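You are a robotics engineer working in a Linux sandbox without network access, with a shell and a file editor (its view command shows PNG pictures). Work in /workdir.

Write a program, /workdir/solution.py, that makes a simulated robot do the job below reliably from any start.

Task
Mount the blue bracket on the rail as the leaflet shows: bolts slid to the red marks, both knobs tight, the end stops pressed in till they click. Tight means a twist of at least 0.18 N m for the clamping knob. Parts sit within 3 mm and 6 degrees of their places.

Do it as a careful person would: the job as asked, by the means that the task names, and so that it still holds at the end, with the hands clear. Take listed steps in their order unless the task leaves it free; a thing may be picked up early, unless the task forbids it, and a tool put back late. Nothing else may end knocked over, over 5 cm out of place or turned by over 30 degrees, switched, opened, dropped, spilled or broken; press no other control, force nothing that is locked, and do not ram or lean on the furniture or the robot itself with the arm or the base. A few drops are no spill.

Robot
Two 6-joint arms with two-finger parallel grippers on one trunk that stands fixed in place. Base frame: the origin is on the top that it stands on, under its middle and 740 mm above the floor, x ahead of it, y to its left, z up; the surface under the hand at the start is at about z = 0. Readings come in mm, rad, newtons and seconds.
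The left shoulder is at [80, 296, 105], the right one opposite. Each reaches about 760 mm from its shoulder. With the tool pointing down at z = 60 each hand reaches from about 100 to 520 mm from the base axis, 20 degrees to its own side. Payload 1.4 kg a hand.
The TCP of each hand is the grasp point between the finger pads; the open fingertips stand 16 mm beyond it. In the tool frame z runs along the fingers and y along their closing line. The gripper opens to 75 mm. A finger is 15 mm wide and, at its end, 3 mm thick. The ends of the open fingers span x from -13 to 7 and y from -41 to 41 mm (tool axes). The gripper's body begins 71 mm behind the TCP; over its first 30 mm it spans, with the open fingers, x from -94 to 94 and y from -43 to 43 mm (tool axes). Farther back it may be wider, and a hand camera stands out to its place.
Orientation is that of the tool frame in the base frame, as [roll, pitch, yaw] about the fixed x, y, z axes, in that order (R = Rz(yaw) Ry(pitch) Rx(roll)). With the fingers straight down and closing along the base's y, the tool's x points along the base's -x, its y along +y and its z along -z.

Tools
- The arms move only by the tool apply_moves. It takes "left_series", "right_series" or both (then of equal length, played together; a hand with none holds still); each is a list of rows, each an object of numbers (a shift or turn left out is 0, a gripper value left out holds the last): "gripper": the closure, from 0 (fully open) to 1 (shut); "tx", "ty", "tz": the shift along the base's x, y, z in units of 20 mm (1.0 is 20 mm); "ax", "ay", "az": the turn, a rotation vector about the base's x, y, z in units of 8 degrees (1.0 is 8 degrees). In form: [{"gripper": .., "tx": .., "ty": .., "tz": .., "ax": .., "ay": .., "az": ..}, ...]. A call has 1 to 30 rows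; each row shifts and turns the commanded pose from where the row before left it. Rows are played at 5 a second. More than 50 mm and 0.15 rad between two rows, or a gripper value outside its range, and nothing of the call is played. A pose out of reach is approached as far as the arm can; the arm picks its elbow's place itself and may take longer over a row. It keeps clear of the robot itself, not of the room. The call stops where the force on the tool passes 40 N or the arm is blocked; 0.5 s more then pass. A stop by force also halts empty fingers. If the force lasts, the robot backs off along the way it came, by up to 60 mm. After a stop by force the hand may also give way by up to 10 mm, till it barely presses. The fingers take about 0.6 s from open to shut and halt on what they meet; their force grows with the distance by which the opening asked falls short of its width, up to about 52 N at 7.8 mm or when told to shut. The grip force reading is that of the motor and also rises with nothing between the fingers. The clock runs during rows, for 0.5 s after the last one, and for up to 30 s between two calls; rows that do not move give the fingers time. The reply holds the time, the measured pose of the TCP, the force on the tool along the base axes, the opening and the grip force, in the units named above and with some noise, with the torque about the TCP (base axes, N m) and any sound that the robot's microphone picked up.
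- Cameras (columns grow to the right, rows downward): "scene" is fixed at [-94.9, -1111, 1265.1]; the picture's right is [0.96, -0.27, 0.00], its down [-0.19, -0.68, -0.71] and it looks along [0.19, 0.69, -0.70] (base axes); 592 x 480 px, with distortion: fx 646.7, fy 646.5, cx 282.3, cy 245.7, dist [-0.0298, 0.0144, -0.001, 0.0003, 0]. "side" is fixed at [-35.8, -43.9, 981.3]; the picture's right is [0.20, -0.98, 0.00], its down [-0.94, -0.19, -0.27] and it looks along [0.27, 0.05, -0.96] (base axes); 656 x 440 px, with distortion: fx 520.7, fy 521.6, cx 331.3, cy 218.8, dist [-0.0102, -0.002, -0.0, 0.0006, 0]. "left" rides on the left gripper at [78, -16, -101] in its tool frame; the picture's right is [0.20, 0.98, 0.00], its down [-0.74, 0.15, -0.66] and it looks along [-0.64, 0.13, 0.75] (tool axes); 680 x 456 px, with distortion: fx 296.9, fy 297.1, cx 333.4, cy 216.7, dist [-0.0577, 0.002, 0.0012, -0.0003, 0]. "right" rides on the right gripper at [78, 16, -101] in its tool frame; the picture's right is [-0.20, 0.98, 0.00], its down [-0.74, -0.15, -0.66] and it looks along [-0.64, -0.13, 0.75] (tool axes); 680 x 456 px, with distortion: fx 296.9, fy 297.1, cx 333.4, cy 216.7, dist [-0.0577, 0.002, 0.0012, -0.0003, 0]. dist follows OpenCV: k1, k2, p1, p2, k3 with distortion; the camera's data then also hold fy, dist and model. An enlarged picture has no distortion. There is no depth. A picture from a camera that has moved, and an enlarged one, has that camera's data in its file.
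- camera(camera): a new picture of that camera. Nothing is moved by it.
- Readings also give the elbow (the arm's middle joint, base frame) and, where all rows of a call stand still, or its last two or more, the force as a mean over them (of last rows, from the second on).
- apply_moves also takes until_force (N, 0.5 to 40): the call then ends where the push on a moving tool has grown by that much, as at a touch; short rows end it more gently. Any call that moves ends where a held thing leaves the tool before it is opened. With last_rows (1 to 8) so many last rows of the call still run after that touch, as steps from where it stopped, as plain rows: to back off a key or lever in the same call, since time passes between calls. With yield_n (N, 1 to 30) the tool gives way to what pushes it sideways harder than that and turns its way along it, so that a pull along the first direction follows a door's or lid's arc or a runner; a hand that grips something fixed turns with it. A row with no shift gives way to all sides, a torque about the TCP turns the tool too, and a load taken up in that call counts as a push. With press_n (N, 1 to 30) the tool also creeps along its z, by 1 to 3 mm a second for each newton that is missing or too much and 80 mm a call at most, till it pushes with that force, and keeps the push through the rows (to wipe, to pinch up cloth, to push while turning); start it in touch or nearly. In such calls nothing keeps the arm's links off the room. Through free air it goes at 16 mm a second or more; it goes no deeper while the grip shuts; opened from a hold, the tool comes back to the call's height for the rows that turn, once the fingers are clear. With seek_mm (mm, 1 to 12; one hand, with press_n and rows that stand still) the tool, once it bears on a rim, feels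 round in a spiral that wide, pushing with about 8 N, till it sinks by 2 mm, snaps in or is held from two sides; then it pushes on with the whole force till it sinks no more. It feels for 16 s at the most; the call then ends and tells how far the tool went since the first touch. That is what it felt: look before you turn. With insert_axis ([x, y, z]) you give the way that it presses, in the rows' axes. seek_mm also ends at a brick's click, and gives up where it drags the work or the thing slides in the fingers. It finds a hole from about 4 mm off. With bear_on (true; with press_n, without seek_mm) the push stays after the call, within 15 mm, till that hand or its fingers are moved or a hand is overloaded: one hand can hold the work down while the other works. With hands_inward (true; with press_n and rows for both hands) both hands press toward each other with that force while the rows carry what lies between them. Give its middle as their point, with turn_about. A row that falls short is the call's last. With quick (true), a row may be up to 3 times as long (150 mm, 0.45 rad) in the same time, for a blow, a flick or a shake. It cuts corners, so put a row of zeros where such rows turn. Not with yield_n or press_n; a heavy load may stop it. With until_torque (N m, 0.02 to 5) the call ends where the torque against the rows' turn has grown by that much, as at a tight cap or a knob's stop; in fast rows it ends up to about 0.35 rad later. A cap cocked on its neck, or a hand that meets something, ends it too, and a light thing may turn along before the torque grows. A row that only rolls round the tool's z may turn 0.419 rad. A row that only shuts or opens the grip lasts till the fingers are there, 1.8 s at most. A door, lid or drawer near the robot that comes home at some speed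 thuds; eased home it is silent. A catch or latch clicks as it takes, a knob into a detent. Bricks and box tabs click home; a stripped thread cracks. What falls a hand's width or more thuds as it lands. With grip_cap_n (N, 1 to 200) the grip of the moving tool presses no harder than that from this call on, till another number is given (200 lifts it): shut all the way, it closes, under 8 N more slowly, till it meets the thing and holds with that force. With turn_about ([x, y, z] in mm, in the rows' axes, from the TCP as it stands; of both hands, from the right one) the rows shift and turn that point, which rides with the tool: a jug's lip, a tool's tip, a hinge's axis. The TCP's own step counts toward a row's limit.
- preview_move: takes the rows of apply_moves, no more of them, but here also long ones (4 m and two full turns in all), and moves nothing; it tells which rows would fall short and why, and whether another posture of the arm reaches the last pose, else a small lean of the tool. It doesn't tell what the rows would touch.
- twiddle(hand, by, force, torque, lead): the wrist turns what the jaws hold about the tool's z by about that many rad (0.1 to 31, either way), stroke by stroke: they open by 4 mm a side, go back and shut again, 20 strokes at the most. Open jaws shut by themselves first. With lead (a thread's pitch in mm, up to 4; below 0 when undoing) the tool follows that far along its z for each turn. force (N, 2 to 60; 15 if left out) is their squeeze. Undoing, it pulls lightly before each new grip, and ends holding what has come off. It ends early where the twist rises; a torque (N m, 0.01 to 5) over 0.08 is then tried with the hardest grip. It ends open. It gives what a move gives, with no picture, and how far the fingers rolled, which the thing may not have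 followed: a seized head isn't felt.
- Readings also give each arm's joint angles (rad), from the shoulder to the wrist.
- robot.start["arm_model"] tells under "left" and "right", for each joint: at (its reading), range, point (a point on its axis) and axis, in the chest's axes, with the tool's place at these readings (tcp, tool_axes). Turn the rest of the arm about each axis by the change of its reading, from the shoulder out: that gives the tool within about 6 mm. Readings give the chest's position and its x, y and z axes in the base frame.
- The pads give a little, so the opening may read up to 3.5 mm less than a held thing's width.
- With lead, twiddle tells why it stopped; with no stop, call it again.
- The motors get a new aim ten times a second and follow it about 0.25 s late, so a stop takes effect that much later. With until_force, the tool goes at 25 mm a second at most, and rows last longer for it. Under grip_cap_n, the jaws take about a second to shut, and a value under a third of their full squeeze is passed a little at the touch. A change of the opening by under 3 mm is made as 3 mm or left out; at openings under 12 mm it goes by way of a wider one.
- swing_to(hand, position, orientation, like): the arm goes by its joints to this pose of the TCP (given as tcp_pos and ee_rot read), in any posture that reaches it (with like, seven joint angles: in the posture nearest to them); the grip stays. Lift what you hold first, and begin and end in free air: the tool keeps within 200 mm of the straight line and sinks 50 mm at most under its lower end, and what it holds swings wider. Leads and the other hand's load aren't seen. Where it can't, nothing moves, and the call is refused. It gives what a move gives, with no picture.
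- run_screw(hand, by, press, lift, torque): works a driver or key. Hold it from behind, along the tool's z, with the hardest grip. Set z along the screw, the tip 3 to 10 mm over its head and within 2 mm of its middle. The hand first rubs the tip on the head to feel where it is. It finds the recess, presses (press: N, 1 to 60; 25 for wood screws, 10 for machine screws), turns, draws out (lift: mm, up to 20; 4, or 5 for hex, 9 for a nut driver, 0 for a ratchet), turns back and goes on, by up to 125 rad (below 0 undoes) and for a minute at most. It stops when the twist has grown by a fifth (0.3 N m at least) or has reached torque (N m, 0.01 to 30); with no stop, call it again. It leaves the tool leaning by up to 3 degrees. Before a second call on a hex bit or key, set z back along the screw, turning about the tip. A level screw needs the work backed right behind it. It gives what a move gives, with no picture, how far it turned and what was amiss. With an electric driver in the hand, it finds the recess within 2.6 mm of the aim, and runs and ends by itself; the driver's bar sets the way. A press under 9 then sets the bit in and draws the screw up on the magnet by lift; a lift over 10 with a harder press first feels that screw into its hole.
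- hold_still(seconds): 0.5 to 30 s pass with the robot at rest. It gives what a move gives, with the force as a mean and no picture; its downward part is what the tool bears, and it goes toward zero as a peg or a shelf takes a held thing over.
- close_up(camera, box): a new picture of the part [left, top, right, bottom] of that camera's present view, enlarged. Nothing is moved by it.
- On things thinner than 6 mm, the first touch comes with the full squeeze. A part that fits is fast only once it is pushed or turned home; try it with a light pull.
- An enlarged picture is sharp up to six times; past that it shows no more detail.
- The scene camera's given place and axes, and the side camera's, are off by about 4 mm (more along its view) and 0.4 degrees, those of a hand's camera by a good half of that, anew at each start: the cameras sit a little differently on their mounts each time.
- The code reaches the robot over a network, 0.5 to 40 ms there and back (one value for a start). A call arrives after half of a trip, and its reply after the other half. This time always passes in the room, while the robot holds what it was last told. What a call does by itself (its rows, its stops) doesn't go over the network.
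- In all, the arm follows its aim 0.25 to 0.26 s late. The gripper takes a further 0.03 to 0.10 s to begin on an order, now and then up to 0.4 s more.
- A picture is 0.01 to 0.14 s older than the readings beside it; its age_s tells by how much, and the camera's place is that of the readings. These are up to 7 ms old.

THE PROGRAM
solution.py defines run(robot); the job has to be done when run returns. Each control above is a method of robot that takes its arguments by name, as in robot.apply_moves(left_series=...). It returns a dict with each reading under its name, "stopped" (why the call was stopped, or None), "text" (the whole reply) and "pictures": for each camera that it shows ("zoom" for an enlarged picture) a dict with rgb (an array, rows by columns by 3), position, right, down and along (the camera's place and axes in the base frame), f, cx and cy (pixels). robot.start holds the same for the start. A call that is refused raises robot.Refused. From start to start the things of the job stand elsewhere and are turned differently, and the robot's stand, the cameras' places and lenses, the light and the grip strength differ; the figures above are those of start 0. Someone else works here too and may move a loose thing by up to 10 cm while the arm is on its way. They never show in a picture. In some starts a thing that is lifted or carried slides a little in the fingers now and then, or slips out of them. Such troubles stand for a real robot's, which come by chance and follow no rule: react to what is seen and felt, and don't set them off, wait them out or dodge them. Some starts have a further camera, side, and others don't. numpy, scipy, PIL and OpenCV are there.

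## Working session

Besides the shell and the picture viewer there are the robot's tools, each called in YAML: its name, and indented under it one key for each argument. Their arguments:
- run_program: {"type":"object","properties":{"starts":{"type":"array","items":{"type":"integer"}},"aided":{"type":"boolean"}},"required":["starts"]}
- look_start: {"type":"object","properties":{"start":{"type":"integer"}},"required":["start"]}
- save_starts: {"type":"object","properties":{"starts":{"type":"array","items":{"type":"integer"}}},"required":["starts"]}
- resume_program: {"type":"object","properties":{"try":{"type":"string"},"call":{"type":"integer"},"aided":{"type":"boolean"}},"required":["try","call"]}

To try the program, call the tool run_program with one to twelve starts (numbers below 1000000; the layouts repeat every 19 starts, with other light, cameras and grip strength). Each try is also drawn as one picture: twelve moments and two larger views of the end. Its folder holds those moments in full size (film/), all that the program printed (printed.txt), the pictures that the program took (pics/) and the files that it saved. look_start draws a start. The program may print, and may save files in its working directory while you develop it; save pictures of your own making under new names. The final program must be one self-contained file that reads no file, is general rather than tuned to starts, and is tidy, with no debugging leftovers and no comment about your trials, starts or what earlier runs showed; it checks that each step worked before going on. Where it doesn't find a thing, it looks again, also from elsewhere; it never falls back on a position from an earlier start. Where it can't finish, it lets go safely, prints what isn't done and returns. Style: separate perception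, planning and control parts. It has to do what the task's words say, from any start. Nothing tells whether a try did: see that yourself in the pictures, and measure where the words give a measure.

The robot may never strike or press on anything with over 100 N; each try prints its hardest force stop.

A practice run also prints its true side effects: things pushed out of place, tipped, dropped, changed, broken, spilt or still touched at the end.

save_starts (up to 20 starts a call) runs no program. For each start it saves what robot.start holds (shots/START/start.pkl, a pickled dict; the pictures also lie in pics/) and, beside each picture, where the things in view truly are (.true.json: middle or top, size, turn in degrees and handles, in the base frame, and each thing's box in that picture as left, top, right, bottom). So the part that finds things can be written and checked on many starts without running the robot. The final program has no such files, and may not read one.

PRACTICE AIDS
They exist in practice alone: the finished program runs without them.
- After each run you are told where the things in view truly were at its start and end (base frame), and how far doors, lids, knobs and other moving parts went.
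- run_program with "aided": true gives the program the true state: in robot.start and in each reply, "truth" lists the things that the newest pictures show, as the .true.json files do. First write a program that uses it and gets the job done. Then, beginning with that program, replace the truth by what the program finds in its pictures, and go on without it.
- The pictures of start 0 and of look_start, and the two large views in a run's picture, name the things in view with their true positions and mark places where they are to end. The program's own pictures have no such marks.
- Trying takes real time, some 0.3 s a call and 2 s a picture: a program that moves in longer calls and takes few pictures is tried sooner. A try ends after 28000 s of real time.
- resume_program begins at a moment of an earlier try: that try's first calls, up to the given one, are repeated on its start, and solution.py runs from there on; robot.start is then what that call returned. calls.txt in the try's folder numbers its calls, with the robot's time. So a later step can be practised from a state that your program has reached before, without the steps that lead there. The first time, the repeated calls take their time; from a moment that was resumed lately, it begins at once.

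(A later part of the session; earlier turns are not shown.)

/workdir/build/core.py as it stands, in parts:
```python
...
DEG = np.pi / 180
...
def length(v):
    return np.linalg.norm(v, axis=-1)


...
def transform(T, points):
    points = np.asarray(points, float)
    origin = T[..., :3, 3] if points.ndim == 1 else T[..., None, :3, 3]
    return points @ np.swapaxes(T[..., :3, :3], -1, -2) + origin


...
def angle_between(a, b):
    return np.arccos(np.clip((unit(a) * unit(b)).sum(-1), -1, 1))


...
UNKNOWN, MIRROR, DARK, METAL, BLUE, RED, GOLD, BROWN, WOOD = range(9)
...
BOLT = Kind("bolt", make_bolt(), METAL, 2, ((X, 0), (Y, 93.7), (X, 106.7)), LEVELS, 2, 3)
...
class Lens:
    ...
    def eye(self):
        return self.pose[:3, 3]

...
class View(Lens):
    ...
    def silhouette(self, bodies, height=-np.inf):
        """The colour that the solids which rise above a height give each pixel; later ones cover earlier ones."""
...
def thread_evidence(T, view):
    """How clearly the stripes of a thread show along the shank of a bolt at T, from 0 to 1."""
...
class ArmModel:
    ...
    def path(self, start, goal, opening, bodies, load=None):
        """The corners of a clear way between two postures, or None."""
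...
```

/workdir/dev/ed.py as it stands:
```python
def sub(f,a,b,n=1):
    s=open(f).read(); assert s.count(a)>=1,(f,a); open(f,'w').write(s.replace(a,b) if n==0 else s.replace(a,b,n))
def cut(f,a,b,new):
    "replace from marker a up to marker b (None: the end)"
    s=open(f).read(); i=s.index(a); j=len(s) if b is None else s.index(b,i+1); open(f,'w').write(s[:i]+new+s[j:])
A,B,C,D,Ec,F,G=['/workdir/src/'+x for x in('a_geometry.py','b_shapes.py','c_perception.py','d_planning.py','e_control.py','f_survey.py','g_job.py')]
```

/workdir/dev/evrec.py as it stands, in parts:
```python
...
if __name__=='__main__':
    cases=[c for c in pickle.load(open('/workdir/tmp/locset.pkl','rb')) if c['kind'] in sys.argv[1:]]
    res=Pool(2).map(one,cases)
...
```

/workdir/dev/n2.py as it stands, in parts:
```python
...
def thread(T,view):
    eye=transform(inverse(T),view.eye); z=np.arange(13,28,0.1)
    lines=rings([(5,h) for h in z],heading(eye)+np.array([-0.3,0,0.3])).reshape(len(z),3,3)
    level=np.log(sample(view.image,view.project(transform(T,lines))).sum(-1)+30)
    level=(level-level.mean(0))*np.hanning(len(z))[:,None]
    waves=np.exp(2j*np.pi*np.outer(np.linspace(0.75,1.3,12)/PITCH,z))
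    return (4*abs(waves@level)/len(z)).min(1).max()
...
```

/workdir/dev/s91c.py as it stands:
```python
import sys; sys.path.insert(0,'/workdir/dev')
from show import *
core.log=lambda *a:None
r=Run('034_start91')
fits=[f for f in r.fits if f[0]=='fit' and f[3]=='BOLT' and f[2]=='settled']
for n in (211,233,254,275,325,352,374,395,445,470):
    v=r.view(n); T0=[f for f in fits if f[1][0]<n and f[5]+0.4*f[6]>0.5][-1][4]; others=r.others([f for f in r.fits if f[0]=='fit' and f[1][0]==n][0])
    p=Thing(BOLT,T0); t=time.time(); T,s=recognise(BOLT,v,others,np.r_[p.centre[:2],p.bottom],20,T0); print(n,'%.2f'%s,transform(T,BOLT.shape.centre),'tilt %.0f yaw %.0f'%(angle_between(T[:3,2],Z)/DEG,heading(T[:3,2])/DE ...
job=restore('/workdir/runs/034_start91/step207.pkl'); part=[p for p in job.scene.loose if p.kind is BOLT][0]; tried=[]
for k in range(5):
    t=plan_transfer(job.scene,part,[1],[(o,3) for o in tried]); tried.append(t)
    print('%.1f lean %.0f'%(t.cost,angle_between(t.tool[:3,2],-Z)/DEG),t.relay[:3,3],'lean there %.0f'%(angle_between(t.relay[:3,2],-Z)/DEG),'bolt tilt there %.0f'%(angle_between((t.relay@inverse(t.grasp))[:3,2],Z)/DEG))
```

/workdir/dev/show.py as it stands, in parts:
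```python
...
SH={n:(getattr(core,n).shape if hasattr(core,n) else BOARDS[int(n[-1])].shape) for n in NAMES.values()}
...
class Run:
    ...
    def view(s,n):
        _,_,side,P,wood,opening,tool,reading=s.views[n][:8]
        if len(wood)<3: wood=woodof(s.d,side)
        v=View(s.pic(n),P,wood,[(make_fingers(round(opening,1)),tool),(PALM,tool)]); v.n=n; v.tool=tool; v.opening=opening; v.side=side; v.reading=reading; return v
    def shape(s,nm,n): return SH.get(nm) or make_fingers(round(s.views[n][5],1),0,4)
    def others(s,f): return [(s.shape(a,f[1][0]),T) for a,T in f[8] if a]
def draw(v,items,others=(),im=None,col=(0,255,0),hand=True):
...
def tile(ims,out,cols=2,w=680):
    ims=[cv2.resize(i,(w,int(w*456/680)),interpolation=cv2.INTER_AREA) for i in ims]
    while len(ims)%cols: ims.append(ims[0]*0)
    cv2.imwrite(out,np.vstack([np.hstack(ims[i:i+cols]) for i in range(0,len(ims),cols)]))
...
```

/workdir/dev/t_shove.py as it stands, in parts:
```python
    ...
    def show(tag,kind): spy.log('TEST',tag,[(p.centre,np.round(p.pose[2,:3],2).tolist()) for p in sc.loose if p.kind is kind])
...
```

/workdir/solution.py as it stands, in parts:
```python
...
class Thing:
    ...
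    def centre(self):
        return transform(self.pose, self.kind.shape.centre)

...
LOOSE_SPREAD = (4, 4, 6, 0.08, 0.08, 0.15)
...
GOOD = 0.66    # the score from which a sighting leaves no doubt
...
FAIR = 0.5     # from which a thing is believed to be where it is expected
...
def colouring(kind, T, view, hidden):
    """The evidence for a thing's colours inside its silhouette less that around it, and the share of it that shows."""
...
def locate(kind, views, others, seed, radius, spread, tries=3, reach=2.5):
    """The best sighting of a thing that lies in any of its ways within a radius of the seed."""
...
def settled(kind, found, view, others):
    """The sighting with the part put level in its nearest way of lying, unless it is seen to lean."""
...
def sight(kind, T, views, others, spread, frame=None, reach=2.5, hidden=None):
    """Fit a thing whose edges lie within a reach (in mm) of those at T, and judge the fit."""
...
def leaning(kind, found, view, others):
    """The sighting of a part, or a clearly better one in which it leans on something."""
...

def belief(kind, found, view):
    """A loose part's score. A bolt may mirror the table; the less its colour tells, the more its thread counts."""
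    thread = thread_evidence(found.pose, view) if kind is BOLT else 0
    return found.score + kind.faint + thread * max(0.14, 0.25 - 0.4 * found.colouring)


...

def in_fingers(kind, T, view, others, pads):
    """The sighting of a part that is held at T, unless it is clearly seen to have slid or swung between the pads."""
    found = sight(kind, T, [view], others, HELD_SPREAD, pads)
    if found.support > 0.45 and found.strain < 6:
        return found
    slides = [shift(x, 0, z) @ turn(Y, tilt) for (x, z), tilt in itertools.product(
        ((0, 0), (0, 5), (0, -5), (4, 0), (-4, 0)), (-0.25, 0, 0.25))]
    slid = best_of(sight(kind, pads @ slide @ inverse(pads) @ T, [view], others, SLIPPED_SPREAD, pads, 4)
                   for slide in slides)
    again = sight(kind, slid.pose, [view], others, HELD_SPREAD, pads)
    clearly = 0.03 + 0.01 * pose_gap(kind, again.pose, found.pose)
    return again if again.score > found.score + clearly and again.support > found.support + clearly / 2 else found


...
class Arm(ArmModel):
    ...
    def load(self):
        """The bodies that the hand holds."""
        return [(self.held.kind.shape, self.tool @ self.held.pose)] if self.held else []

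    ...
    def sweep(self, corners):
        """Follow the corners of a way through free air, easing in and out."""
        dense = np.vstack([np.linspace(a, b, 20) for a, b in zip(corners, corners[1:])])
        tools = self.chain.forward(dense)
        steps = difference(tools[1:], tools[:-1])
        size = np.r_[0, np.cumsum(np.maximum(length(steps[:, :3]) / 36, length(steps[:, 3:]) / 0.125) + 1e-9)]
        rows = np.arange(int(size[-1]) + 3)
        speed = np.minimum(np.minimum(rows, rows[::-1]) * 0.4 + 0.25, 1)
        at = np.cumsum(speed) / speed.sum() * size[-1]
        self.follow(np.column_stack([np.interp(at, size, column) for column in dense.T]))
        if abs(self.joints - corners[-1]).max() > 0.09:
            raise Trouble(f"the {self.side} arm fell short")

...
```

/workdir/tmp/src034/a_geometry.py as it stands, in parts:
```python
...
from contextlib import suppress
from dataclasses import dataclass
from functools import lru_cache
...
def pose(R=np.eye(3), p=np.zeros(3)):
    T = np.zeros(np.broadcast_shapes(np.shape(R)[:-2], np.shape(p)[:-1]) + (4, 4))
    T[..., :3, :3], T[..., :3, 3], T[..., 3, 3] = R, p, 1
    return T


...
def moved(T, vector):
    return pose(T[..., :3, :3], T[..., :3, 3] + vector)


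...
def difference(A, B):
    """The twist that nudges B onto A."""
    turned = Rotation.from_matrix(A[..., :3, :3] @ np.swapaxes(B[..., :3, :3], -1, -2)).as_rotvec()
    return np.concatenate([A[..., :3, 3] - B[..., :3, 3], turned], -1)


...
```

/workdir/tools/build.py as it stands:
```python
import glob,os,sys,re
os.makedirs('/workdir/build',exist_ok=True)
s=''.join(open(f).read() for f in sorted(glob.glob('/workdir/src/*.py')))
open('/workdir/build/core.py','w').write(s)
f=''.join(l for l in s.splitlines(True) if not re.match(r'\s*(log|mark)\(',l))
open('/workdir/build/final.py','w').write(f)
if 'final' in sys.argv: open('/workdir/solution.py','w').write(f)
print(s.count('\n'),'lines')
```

View /workdir/tmp/m.png

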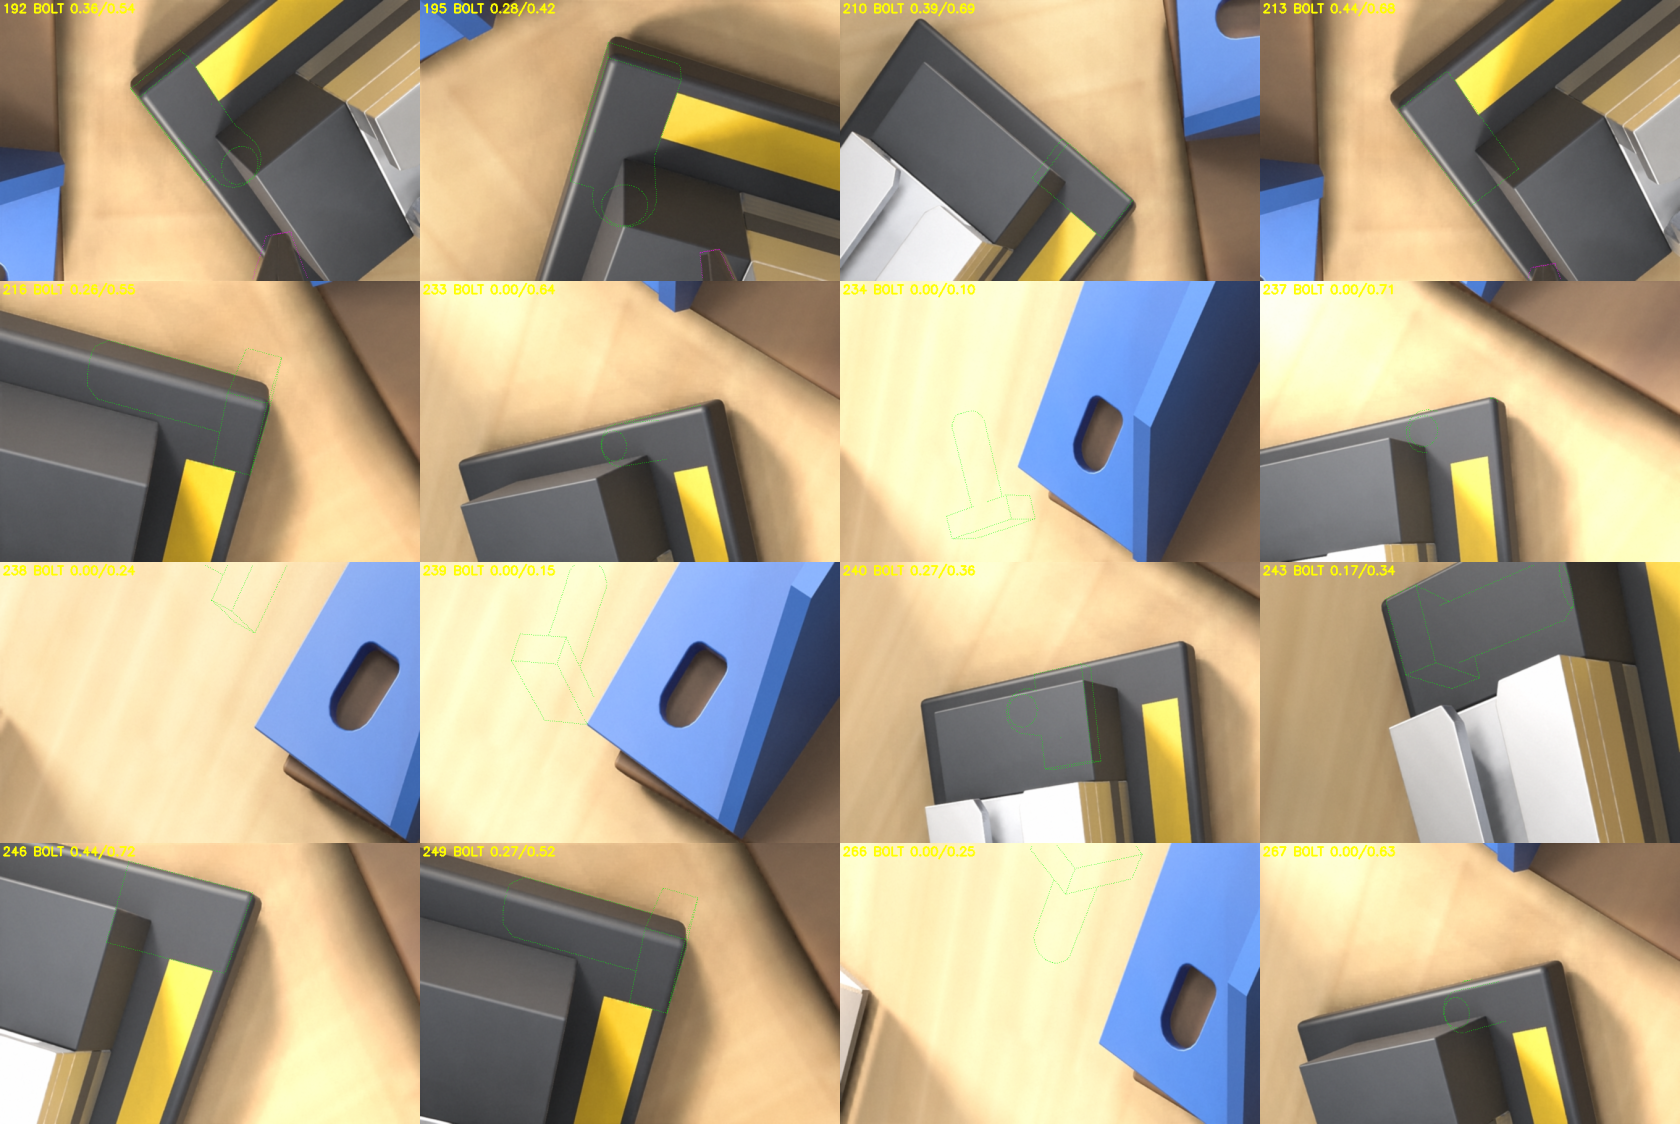

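```bash
cd /workdir; cat > dev/threadstat.py <<'E'
import sys; sys.path.insert(0,'/workdir/dev')
from show import *
from multiprocessing import Pool
def one(d):
    r=Run(os.path.basename(d)); out=[]
    for f in r.fits:
        if f[0]=='fit' and f[3]=='BOLT' and f[2]=='settled':
            v=r.view(f[1][0]); T=f[4]; c=transform(T,BOLT.shape.centre); th=thread_evidence(T,v); others=r.others(f)
            inside=v.silhouette([(BOLT.shape,T)])>0; dark=(v.silhouette(others)==DARK)[inside].mean()
            out.append((os.path.basename(d),f[1][0],f[5]+0.4*f[6]-0.005*min(f[7],16),th,length(c-v.eye),angle_between(T[:3,2],v.eye-c)/DEG,dark,c))
    return out
if __name__=='__main__':
    rows=sum(Pool(2).map(one,sorted(glob.glob('/workdir/runs/03[046]_start*'))),[]); pickle.dump(rows,open('/workdir/tmp/thread.pkl','wb'))
    print(len(rows))
    for lo,hi in((0,210),(210,600)):
        a=np.array([r[2:7] for r in rows if lo<r[4]<hi]); print('dist',lo,hi,len(a),'thread pct',np.percentile(a[:,1],[5,10,25,50]).round(2).tolist())
    for r in sorted(rows,key=lambda r:r[2]):
        if r[3]<0.25 and r[2]<0.85 or r[6]>0.2: print('%s %d score %.2f th %.2f dist %.0f angle %.0f dark %.2f'%r[:7],r[7])
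E
python dev/threadstat.py
```

```text
294
dist 0 210 178 thread pct [0.0, 0.0, 0.0, 0.45]
dist 210 600 116 thread pct [0.0, 0.0, 0.0, 0.08]
036_start113 73 score 0.42 th 0.00 dist 332 angle 82 dark 0.00 [ 230.7 -237.9   14.3]
036_start112 195 score 0.45 th 0.00 dist 177 angle 27 dark 0.99 [ 272.5 -113.6   51.7]
036_start97 74 score 0.45 th 0.00 dist 318 angle 102 dark 0.00 [ 213.4 -215.8   14.5]
036_start112 249 score 0.46 th 0.00 dist 160 angle 97 dark 0.91 [ 288.3 -106.5   23.8]
036_start112 216 score 0.46 th 0.00 dist 164 angle 97 dark 0.90 [ 287.9 -106.5   21.1]
034_start77 92 score 0.46 th 0.00 dist 386 angle 97 dark 0.00 [ 191.4 -583.4   14.8]
034_start72 142 score 0.47 th 0.00 dist 398 angle 95 dark 0.00 [279.5 600.   10.8]
036_start101 71 score 0.48 th 0.00 dist 417 angle 55 dark 0.00 [ 351.  -255.2   21.4]
036_start102 76 score 0.50 th 0.00 dist 351 angle 39 dark 0.00 [ 258.4 -264.1   19.4]
036_start115 93 score 0.50 th 0.00 dist 380 angle 96 dark 0.00 [ 192.9 -580.6   15.2]
036_start112 413 score 0.52 th 0.00 dist 264 angle 85 dark 1.00 [152.7  90.5  50.3]
036_start112 358 score 0.53 th 0.00 dist 254 angle 33 dark 0.83 [275.6 -82.7  58.4]
034_start78 81 score 0.55 th 0.00 dist 285 angle 20 dark 0.00 [ 198.5 -217.1   22.9]
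036_start112 103 score 0.55 th 0.00 dist 387 angle 80 dark 0.00 [ 185.2 -580.    11.4]
034_start96 91 score 0.55 th 0.00 dist 293 angle 23 dark 0.87 [302.3 -88.3  26.1]
036_start112 374 score 0.56 th 0.00 dist 267 angle 94 dark 0.82 [275.5 -83.7  49.8]
036_start112 192 score 0.57 th 0.00 dist 140 angle 26 dark 0.93 [ 274.4 -111.2   45.2]
034_start72 110 score 0.57 th 0.00 dist 415 angle 144 dark 0.00 [168.6 417.5  11.8]
036_start112 319 score 0.58 th 0.00 dist 179 angle 23 dark 0.83 [275.5 -82.   53.9]
030_start41 185 score 0.60 th 0.00 dist 316 angle 104 dark 0.00 [ 386.  -187.3   11.2]
030_start41 161 score 0.60 th 0.00 dist 280 angle 92 dark 0.00 [ 430.5 -195.    12.2]
030_start41 208 score 0.61 th 0.00 dist 306 angle 21 dark 0.00 [ 383.  -185.9   20.5]
030_start41 132 score 0.61 th 0.00 dist 294 angle 93 dark 0.00 [ 426.9 -191.3   13.1]
034_start91 345 score 0.62 th 0.24 dist 305 angle 110 dark 0.00 [303.4 478.5   7.4]
036_start112 316 score 0.62 th 0.00 dist 257 angle 22 dark 0.86 [275.9 -83.1  55.6]
030_start41 211 score 0.63 th 0.00 dist 158 angle 54 dark 0.00 [ 381.3 -183.4   17.7]
030_start56 418 score 0.64 th 0.00 dist 233 angle 2 dark 1.00 [152.3 -66.3  62.3]
036_start129 124 score 0.64 th 0.00 dist 396 angle 151 dark 0.00 [169.4 413.4  16.2]
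036_start110 116 score 0.65 th 0.00 dist 396 angle 152 dark 0.00 [170.7 412.9  16.5]
036_start112 283 score 0.65 th 0.00 dist 158 angle 159 dark 0.96 [ 281.6 -104.2   30.1]
036_start112 280 score 0.65 th 0.00 dist 245 angle 150 dark 0.98 [ 280.5 -101.8   36.9]
034_start91 125 score 0.66 th 0.00 dist 293 angle 133 dark 0.00 [171.5 426.3   5.8]
030_start45 104 score 0.66 th 0.00 dist 345 angle 131 dark 0.00 [340.4 343.9   4.9]
036_start112 210 score 0.66 th 0.00 dist 280 angle 162 dark 0.96 [ 280.4 -102.3   33. ]
034_start83 101 score 0.67 th 0.00 dist 349 angle 131 dark 0.00 [340.5 343.1   3.8]
030_start41 77 score 0.69 th 0.00 dist 323 angle 34 dark 0.00 [ 429.3 -194.1   23.9]
034_start83 184 score 0.70 th 0.00 dist 156 angle 134 dark 0.00 [301.5  79.1   7.9]
036_start97 107 score 0.70 th 0.24 dist 322 angle 113 dark 0.00 [355.2 304.4   1.6]
036_start112 82 score 0.70 th 0.00 dist 259 angle 168 dark 0.87 [ 281.7 -104.7   37.5]
036_start110 125 score 0.70 th 0.00 dist 293 angle 133 dark 0.00 [171.8 425.3   6.9]
034_start91 116 score 0.70 th 0.00 dist 394 angle 154 dark 0.00 [172.1 413.2  15.7]
036_start112 213 score 0.71 th 0.00 dist 161 angle 174 dark 0.94 [ 280.  -105.8   25.6]
030_start41 87 score 0.71 th 0.00 dist 403 angle 61 dark 0.00 [ 517.5 -197.    15.3]
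034_start72 176 score 0.71 th 0.00 dist 177 angle 108 dark 0.00 [312.2 480.2   4.5]
036_start112 246 score 0.72 th 0.00 dist 249 angle 177 dark 1.00 [ 277.4 -104.4   31.6]
030_start56 489 score 0.72 th 0.00 dist 351 angle 69 dark 1.00 [  98.4 -362.9   15.3]
036_start129 132 score 0.74 th 0.00 dist 294 angle 133 dark 0.00 [171.5 425.6   6.4]
030_start45 188 score 0.74 th 0.00 dist 157 angle 133 dark 0.00 [300.4  79.1   7.4]
034_start78 113 score 0.74 th 0.19 dist 324 angle 113 dark 0.00 [356.6 306.3   2.1]
036_start97 146 score 0.75 th 0.00 dist 163 angle 122 dark 0.00 [81.9 98.6  4.6]
036_start129 216 score 0.76 th 0.00 dist 177 angle 108 dark 0.00 [295.4 481.    7. ]
034_start91 207 score 0.76 th 0.00 dist 178 angle 106 dark 0.00 [302.2 478.1   5.1]
030_start45 167 score 0.76 th 0.00 dist 157 angle 130 dark 0.00 [340.7 341.8   7.4]
034_start72 149 score 0.77 th 0.00 dist 168 angle 133 dark 0.00 [169.8 425.2   9.2]
034_start83 163 score 0.77 th 0.00 dist 158 angle 132 dark 0.00 [340.9 342.8   7.7]
034_start77 142 score 0.78 th 0.23 dist 183 angle 29 dark 0.00 [339.2 492.5  13.7]
034_start77 240 score 0.78 th 0.00 dist 161 angle 125 dark 0.00 [340.6  78.7   4.6]
036_start110 207 score 0.78 th 0.00 dist 184 angle 107 dark 0.00 [295.6 481.    6. ]
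034_start91 415 score 0.78 th 0.00 dist 162 angle 130 dark 0.00 [303.4 476.3   7.8]
034_start72 225 score 0.78 th 0.00 dist 196 angle 7 dark 0.00 [310.9 477.4  16.9]
036_start97 121 score 0.79 th 0.00 dist 162 angle 121 dark 0.00 [355.5 304.6   3.4]
036_start102 204 score 0.79 th 0.00 dist 155 angle 132 dark 0.00 [330.8  59.    8. ]
034_start91 295 score 0.79 th 0.00 dist 167 angle 124 dark 0.00 [301.1 478.8   7.5]
034_start83 218 score 0.80 th 0.09 dist 185 angle 27 dark 0.00 [ 301.1 -438.5   13.2]
030_start41 147 score 0.80 th 0.00 dist 305 angle 16 dark 0.00 [ 547.4 -201.1   21.5]
034_start72 121 score 0.80 th 0.00 dist 298 angle 17 dark 0.00 [262.2 326.6  22.8]
034_start83 215 score 0.81 th 0.00 dist 190 angle 6 dark 0.00 [ 300.2 -436.5   19. ]
036_start101 144 score 0.81 th 0.00 dist 195 angle 8 dark 0.00 [382.2 335.5  14.7]
030_start39 265 score 0.81 th 0.00 dist 184 angle 14 dark 0.00 [ 288.8 -435.5   13. ]
034_start78 126 score 0.82 th 0.00 dist 162 angle 122 dark 0.00 [356.2 305.6   5.3]
034_start78 145 score 0.82 th 0.00 dist 165 angle 123 dark 0.00 [80.9 98.8  5.1]
030_start45 217 score 0.82 th 0.24 dist 194 angle 28 dark 0.00 [ 302.5 -441.4   11.5]
036_start129 244 score 0.82 th 0.00 dist 182 angle 19 dark 0.00 [301.3 477.6  17.1]
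034_start77 220 score 0.83 th 0.00 dist 160 angle 123 dark 0.00 [316.1  95.7   4.6]
036_start102 109 score 0.83 th 0.00 dist 346 angle 131 dark 0.00 [340.8 343.1   5. ]
030_start39 166 score 0.83 th 0.25 dist 176 angle 29 dark 0.00 [364.4 484.7  16. ]
034_start89 231 score 0.85 th 0.04 dist 175 angle 27 dark 0.00 [298.8 427.2  14.7]
```

```bash
cd /workdir; cp -r src tmp/src036; cp solution.py tmp/solution036.py; cat > tmp/e.py <<'E'
import sys; sys.path.insert(0,'/workdir/dev')
from ed import *
cut(C,'def belief(','def in_fingers(','''def bolt_score(found, view, black):
    """Steel may mirror the table, and in strong light black bodies look like steel.

    So a bolt has to stand out from the black behind it, and the less its colour tells, the more its thread counts.
    """
    contrast, share = colouring(BOLT, found.pose, view, ~black)
    tells = min(found.colouring, contrast) if share > 0.5 else found.colouring
    return replace(found, colouring=tells).score + thread_evidence(found.pose, view) * max(0.14, 0.25 - 0.4 * tells)


def recognise(kind, view, others, seed, radius, expected=None):
    """The pose of a loose part within a radius of the seed, and its score; an expected pose is tried too."""
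    black = view.silhouette(others) == DARK

    def score(sighting):
        return bolt_score(sighting, view, black) if kind is BOLT else sighting.score + kind.faint

    found = locate(kind, [view], others, seed, radius, LOOSE_SPREAD)
    if expected is not None:
        starts = moved(expected, 5 * np.array([0 * X, X, -X, Y, -Y]) @ view.pose[:3, :3].T)
        still = max((sight(kind, T, [view], others, LOOSE_SPREAD, reach=4) for T in starts), key=score)
        found = found if score(found) > score(still) + 0.03 else still
    if score(found) < FAIR - 0.05:
        return found.pose, score(found)
    if found.score < GOOD + kind.vivid:
        found = leaning(kind, found, view, others)
    return settled(kind, found, view, others).pose, score(found)


''')
sub(A,'from dataclasses import dataclass','from dataclasses import dataclass, replace')
sub(Ec,'''        if abs(self.joints - corners[-1]).max() > 0.09:
''','''        off = difference(self.tool, tools[-1])
        if length(off[:3]) > 35 or length(off[3:]) > 0.15:
''')
E
python tmp/e.py; python tools/build.py; python dev/lint.py | grep -v "unused local"; grep -n -A6 "^def moved" src/a_geometry.py; python dev/evrec.py BOLT; python dev/s91c.py | head -10 | cut -c1-60; cat > dev/s112.py <<'E'
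import sys; sys.path.insert(0,'/workdir/dev')
from show import *
rows=pickle.load(open('/workdir/tmp/thread.pkl','rb')); ims=[]
for row in rows:
    if row[6]>0.2:
        r=Run(row[0]); f=[f for f in r.fits if f[0]=='fit' and f[1][0]==row[1] and f[2]=='settled'][0]; v=r.view(row[1]); p=Thing(BOLT,f[4]); o=r.others(f)
        T,s=recognise(BOLT,v,o,np.r_[p.centre[:2],p.bottom],20,p.pose); print(row[0],row[1],'was %.2f now %.2f'%(row[2],s))
        if '112' not in row[0] or row[1] in(413,):
            im=draw(v,[(BOLT.shape,T)],o); cv2.putText(im,'%s %d %.2f'%(row[0][4:],row[1],s),(4,20),0,0.65,(0,255,255),2); ims.append(im)
tile(ims,'tmp/m.png',4,400)
E
python dev/s112.py
```

```text
2524 lines
long lines []
71:def moved(T, vector):
72-    return pose(T[..., :3, :3], T[..., :3, 3] + vector)
73-
74-
75-def nudged(T, twist):
76-    """T shifted by twist[:3] and turned about its own origin by twist[3:], in outer axes."""
77-    return pose(rotation(twist[..., 3:]) @ T[:3, :3], T[:3, 3] + twist[..., :3])
BOLT T 113 score pct [0.71, 0.79, 0.86, 1.1] 7/18:269=0.47(0.47) 7/7:563=0.59(0.59) 7/7:274=0.61(0.61) 7/15:117=0.65(0.65) 7/7:122=0.66(0.66)
BOLT F 345 score pct [-0.01, 0.03, 0.23, 0.46] 7/13:74=0.98(0.98) 7/13:120=0.70(0.70) 7/7:244=0.69(0.69) 7/18:253=0.68(0.68) 7/18:239=0.67(0.67) 7/7:264=0.59(0.59)
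211 0.60 [302.  478.4   9.8] tilt 107 yaw 149 1.5s
233 0.61 [302.1 478.9   9.9] tilt 107 yaw 149 1.6s
254 0.61 [302.  478.5   9.9] tilt 107 yaw 149 1.5s
275 0.61 [302.1 478.4  10. ] tilt 107 yaw 149 1.6s
325 0.60 [303.6 477.5   9.9] tilt 107 yaw 147 1.6s
352 0.58 [304.4 476.4   9.8] tilt 107 yaw 147 1.4s
374 0.60 [303.8 476.2  10. ] tilt 107 yaw 147 1.5s
395 0.60 [303.8 476.4  10.1] tilt 107 yaw 147 1.6s
445 0.63 [305.4 478.8   9.8] tilt 107 yaw 143 1.9s
470 0.58 [306.1 478.1   9.5] tilt 107 yaw 143 1.7s
030_start56 418 was 0.64 now 0.63
030_start56 489 was 0.72 now 0.56
034_start96 91 was 0.55 now 0.58
036_start112 82 was 0.70 now 0.54
036_start112 192 was 0.57 now 0.53
036_start112 195 was 0.45 now 0.47
036_start112 210 was 0.66 now 0.49
036_start112 213 was 0.71 now 0.59
036_start112 216 was 0.46 now 0.31
036_start112 246 was 0.72 now 0.58
036_start112 249 was 0.46 now 0.30
036_start112 280 was 0.65 now 0.49
036_start112 283 was 0.65 now 0.53
036_start112 316 was 0.62 now 0.55
036_start112 319 was 0.58 now 0.52
036_start112 358 was 0.53 now 0.52
036_start112 374 was 0.56 now 0.50
036_start112 413 was 0.52 now 0.51
```

View /workdir/tmp/m.png

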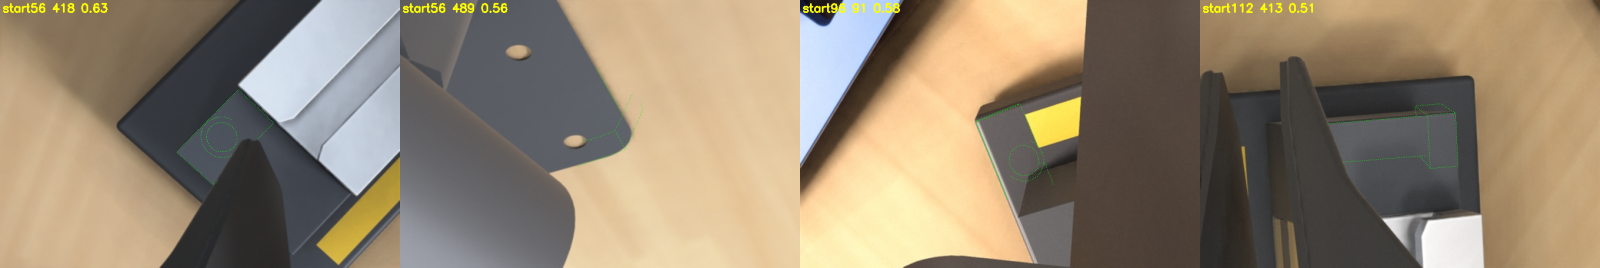

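```bash
cd /workdir; cat > tmp/e.py <<'E'
import sys; sys.path.insert(0,'/workdir/dev')
from ed import *
cut(C,'def bolt_score(','def recognise(','''def bolt_score(found, view, black):
    """Steel may mirror the table, and in strong light black bodies look like steel.

    So the less a bolt's colour tells, the more its thread counts; before a black body it has to show.
    """
    thread, inside = thread_evidence(found.pose, view), view.silhouette([(BOLT.shape, found.pose)]) > 0
    doubt = (black & inside).sum() / max(inside.sum(), 1)
    return found.score + thread * max(0.14, 0.25 - 0.4 * found.colouring) - 0.25 * doubt * (1 - thread)


''')
sub(A,'from dataclasses import dataclass, replace','from dataclasses import dataclass')
E
python tmp/e.py; python tools/build.py; python dev/lint.py | grep -v "unused local"; python dev/evrec.py BOLT;  python dev/s112.py | awk '{printf "%s:%s %s>%s  ",substr($1,10),$2,$4,$6}'; echo; python - <<'E'
import sys; sys.path.insert(0,'/workdir/dev')
from evrec import *
cs=[c for c in pickle.load(open('/workdir/tmp/locset.pkl','rb')) if c['kind']=='BOLT' and (c['run'][2:].replace('_start','/'),c['n']) in (('7/18',269),('7/13',74),('7/13',120),('7/7',244),('7/18',253),('7/18',239),('7/7',264),('7/7',563))]
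ims=[]
for c in cs:
    v=view(c); others=[(SH[a],T) for a,T in c['others']]; seed=v.eye+c['ray']*(20-v.eye[2])/c['ray'][2]; seed[2]=6
    T,s=recognise(BOLT,v,others,seed,0.7*BOLT.shape.radius+8); im=draw(v,[(BOLT.shape,T)],others); cv2.putText(im,'%s %d %.2f th %.1f'%(c['run'][4:],c['n'],s,thread_evidence(T,v)),(4,20),0,0.65,(0,255,255),2); ims.append(im)
tile(ims,'tmp/m.png',4,400)
E
```

```text
2524 lines
long lines []
BOLT T 113 score pct [0.71, 0.79, 0.86, 1.1] 7/7:563=0.59(0.59) 7/7:274=0.61(0.61) 7/15:117=0.65(0.65) 7/7:122=0.66(0.66) 7/18:269=0.69(0.69)
BOLT F 345 score pct [-0.15, -0.0, 0.1, 0.43] 7/13:74=0.98(0.98) 7/13:120=0.70(0.70) 7/7:244=0.69(0.69) 7/18:253=0.68(0.68) 7/18:239=0.67(0.67) 7/7:264=0.59(0.59)
56:418 0.64>0.39  56:489 0.72>0.46  96:91 0.55>0.37  112:82 0.70>0.49  112:192 0.57>0.43  112:195 0.45>0.28  112:210 0.66>0.43  112:213 0.71>0.46  112:216 0.46>0.26  112:246 0.72>0.50  112:249 0.46>0.22  112:280 0.65>0.41  112:283 0.65>0.40  112:316 0.62>0.39  112:319 0.58>0.38  112:358 0.53>0.36  112:374 0.56>0.35  112:413 0.52>0.27  
```

View /workdir/tmp/m.png

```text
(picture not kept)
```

```bash
cd /workdir; python tools/build.py final; python dev/lint.py | grep -v "unused local"; python -c "
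import ast;ast.parse(open('solution.py').read());print('ok')"; grep -n "log(\|mark(\|open(\|/workdir\|pickle\|truth\|__import__" solution.py; sed -n 1,50p solution.py; cp solution.py tmp/solution037.py
```

```text
2524 lines
long lines []
ok
402:    red, green, blue = np.moveaxis(np.log(image + np.float32(8)), -1, 0)
697:        edges = edge_directions(np.log(sample(view.image, pixels) + 20), 0.06)
801:    level = np.log(sample(view.image, view.project(transform(T, lines))).sum(-1) + 30)
869:    order = np.argsort(abs(np.log(share / 0.7)))
"""Mount the blue bracket on the slotted rail as the leaflet shows.

Lengths are in mm, angles in rad, poses are 4x4 matrices in the base frame.
The file has five parts: geometry, perception, planning, control and the job.
"""
import copy
import itertools
from collections import Counter
from contextlib import suppress
from dataclasses import dataclass
from functools import lru_cache

import cv2
import numpy as np
from scipy.optimize import least_squares
from scipy.spatial import ConvexHull
from scipy.spatial.transform import Rotation
from scipy.special import expit

# =============================================================================
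# GEOMETRY: poses, solids and the shapes of the things
# =============================================================================

X, Y, Z = np.eye(3)
DEG = np.pi / 180
SIDES = (-1, 1)


def length(v):
    return np.linalg.norm(v, axis=-1)


def unit(v):
    return v / np.maximum(length(v), 1e-12)[..., None]


def rotation(vector):
    """The matrix of a rotation vector, or of each in an array of them."""
    vector = np.asarray(vector, float)
    angle = length(vector)[..., None, None]
    K = np.cross(np.eye(3), unit(vector)[..., None, :])
    return np.eye(3) + np.sin(angle) * K + (1 - np.cos(angle)) * K @ K


def pose(R=np.eye(3), p=np.zeros(3)):
    T = np.zeros(np.broadcast_shapes(np.shape(R)[:-2], np.shape(p)[:-1]) + (4, 4))
    T[..., :3, :3], T[..., :3, 3], T[..., 3, 3] = R, p, 1
    return T
```

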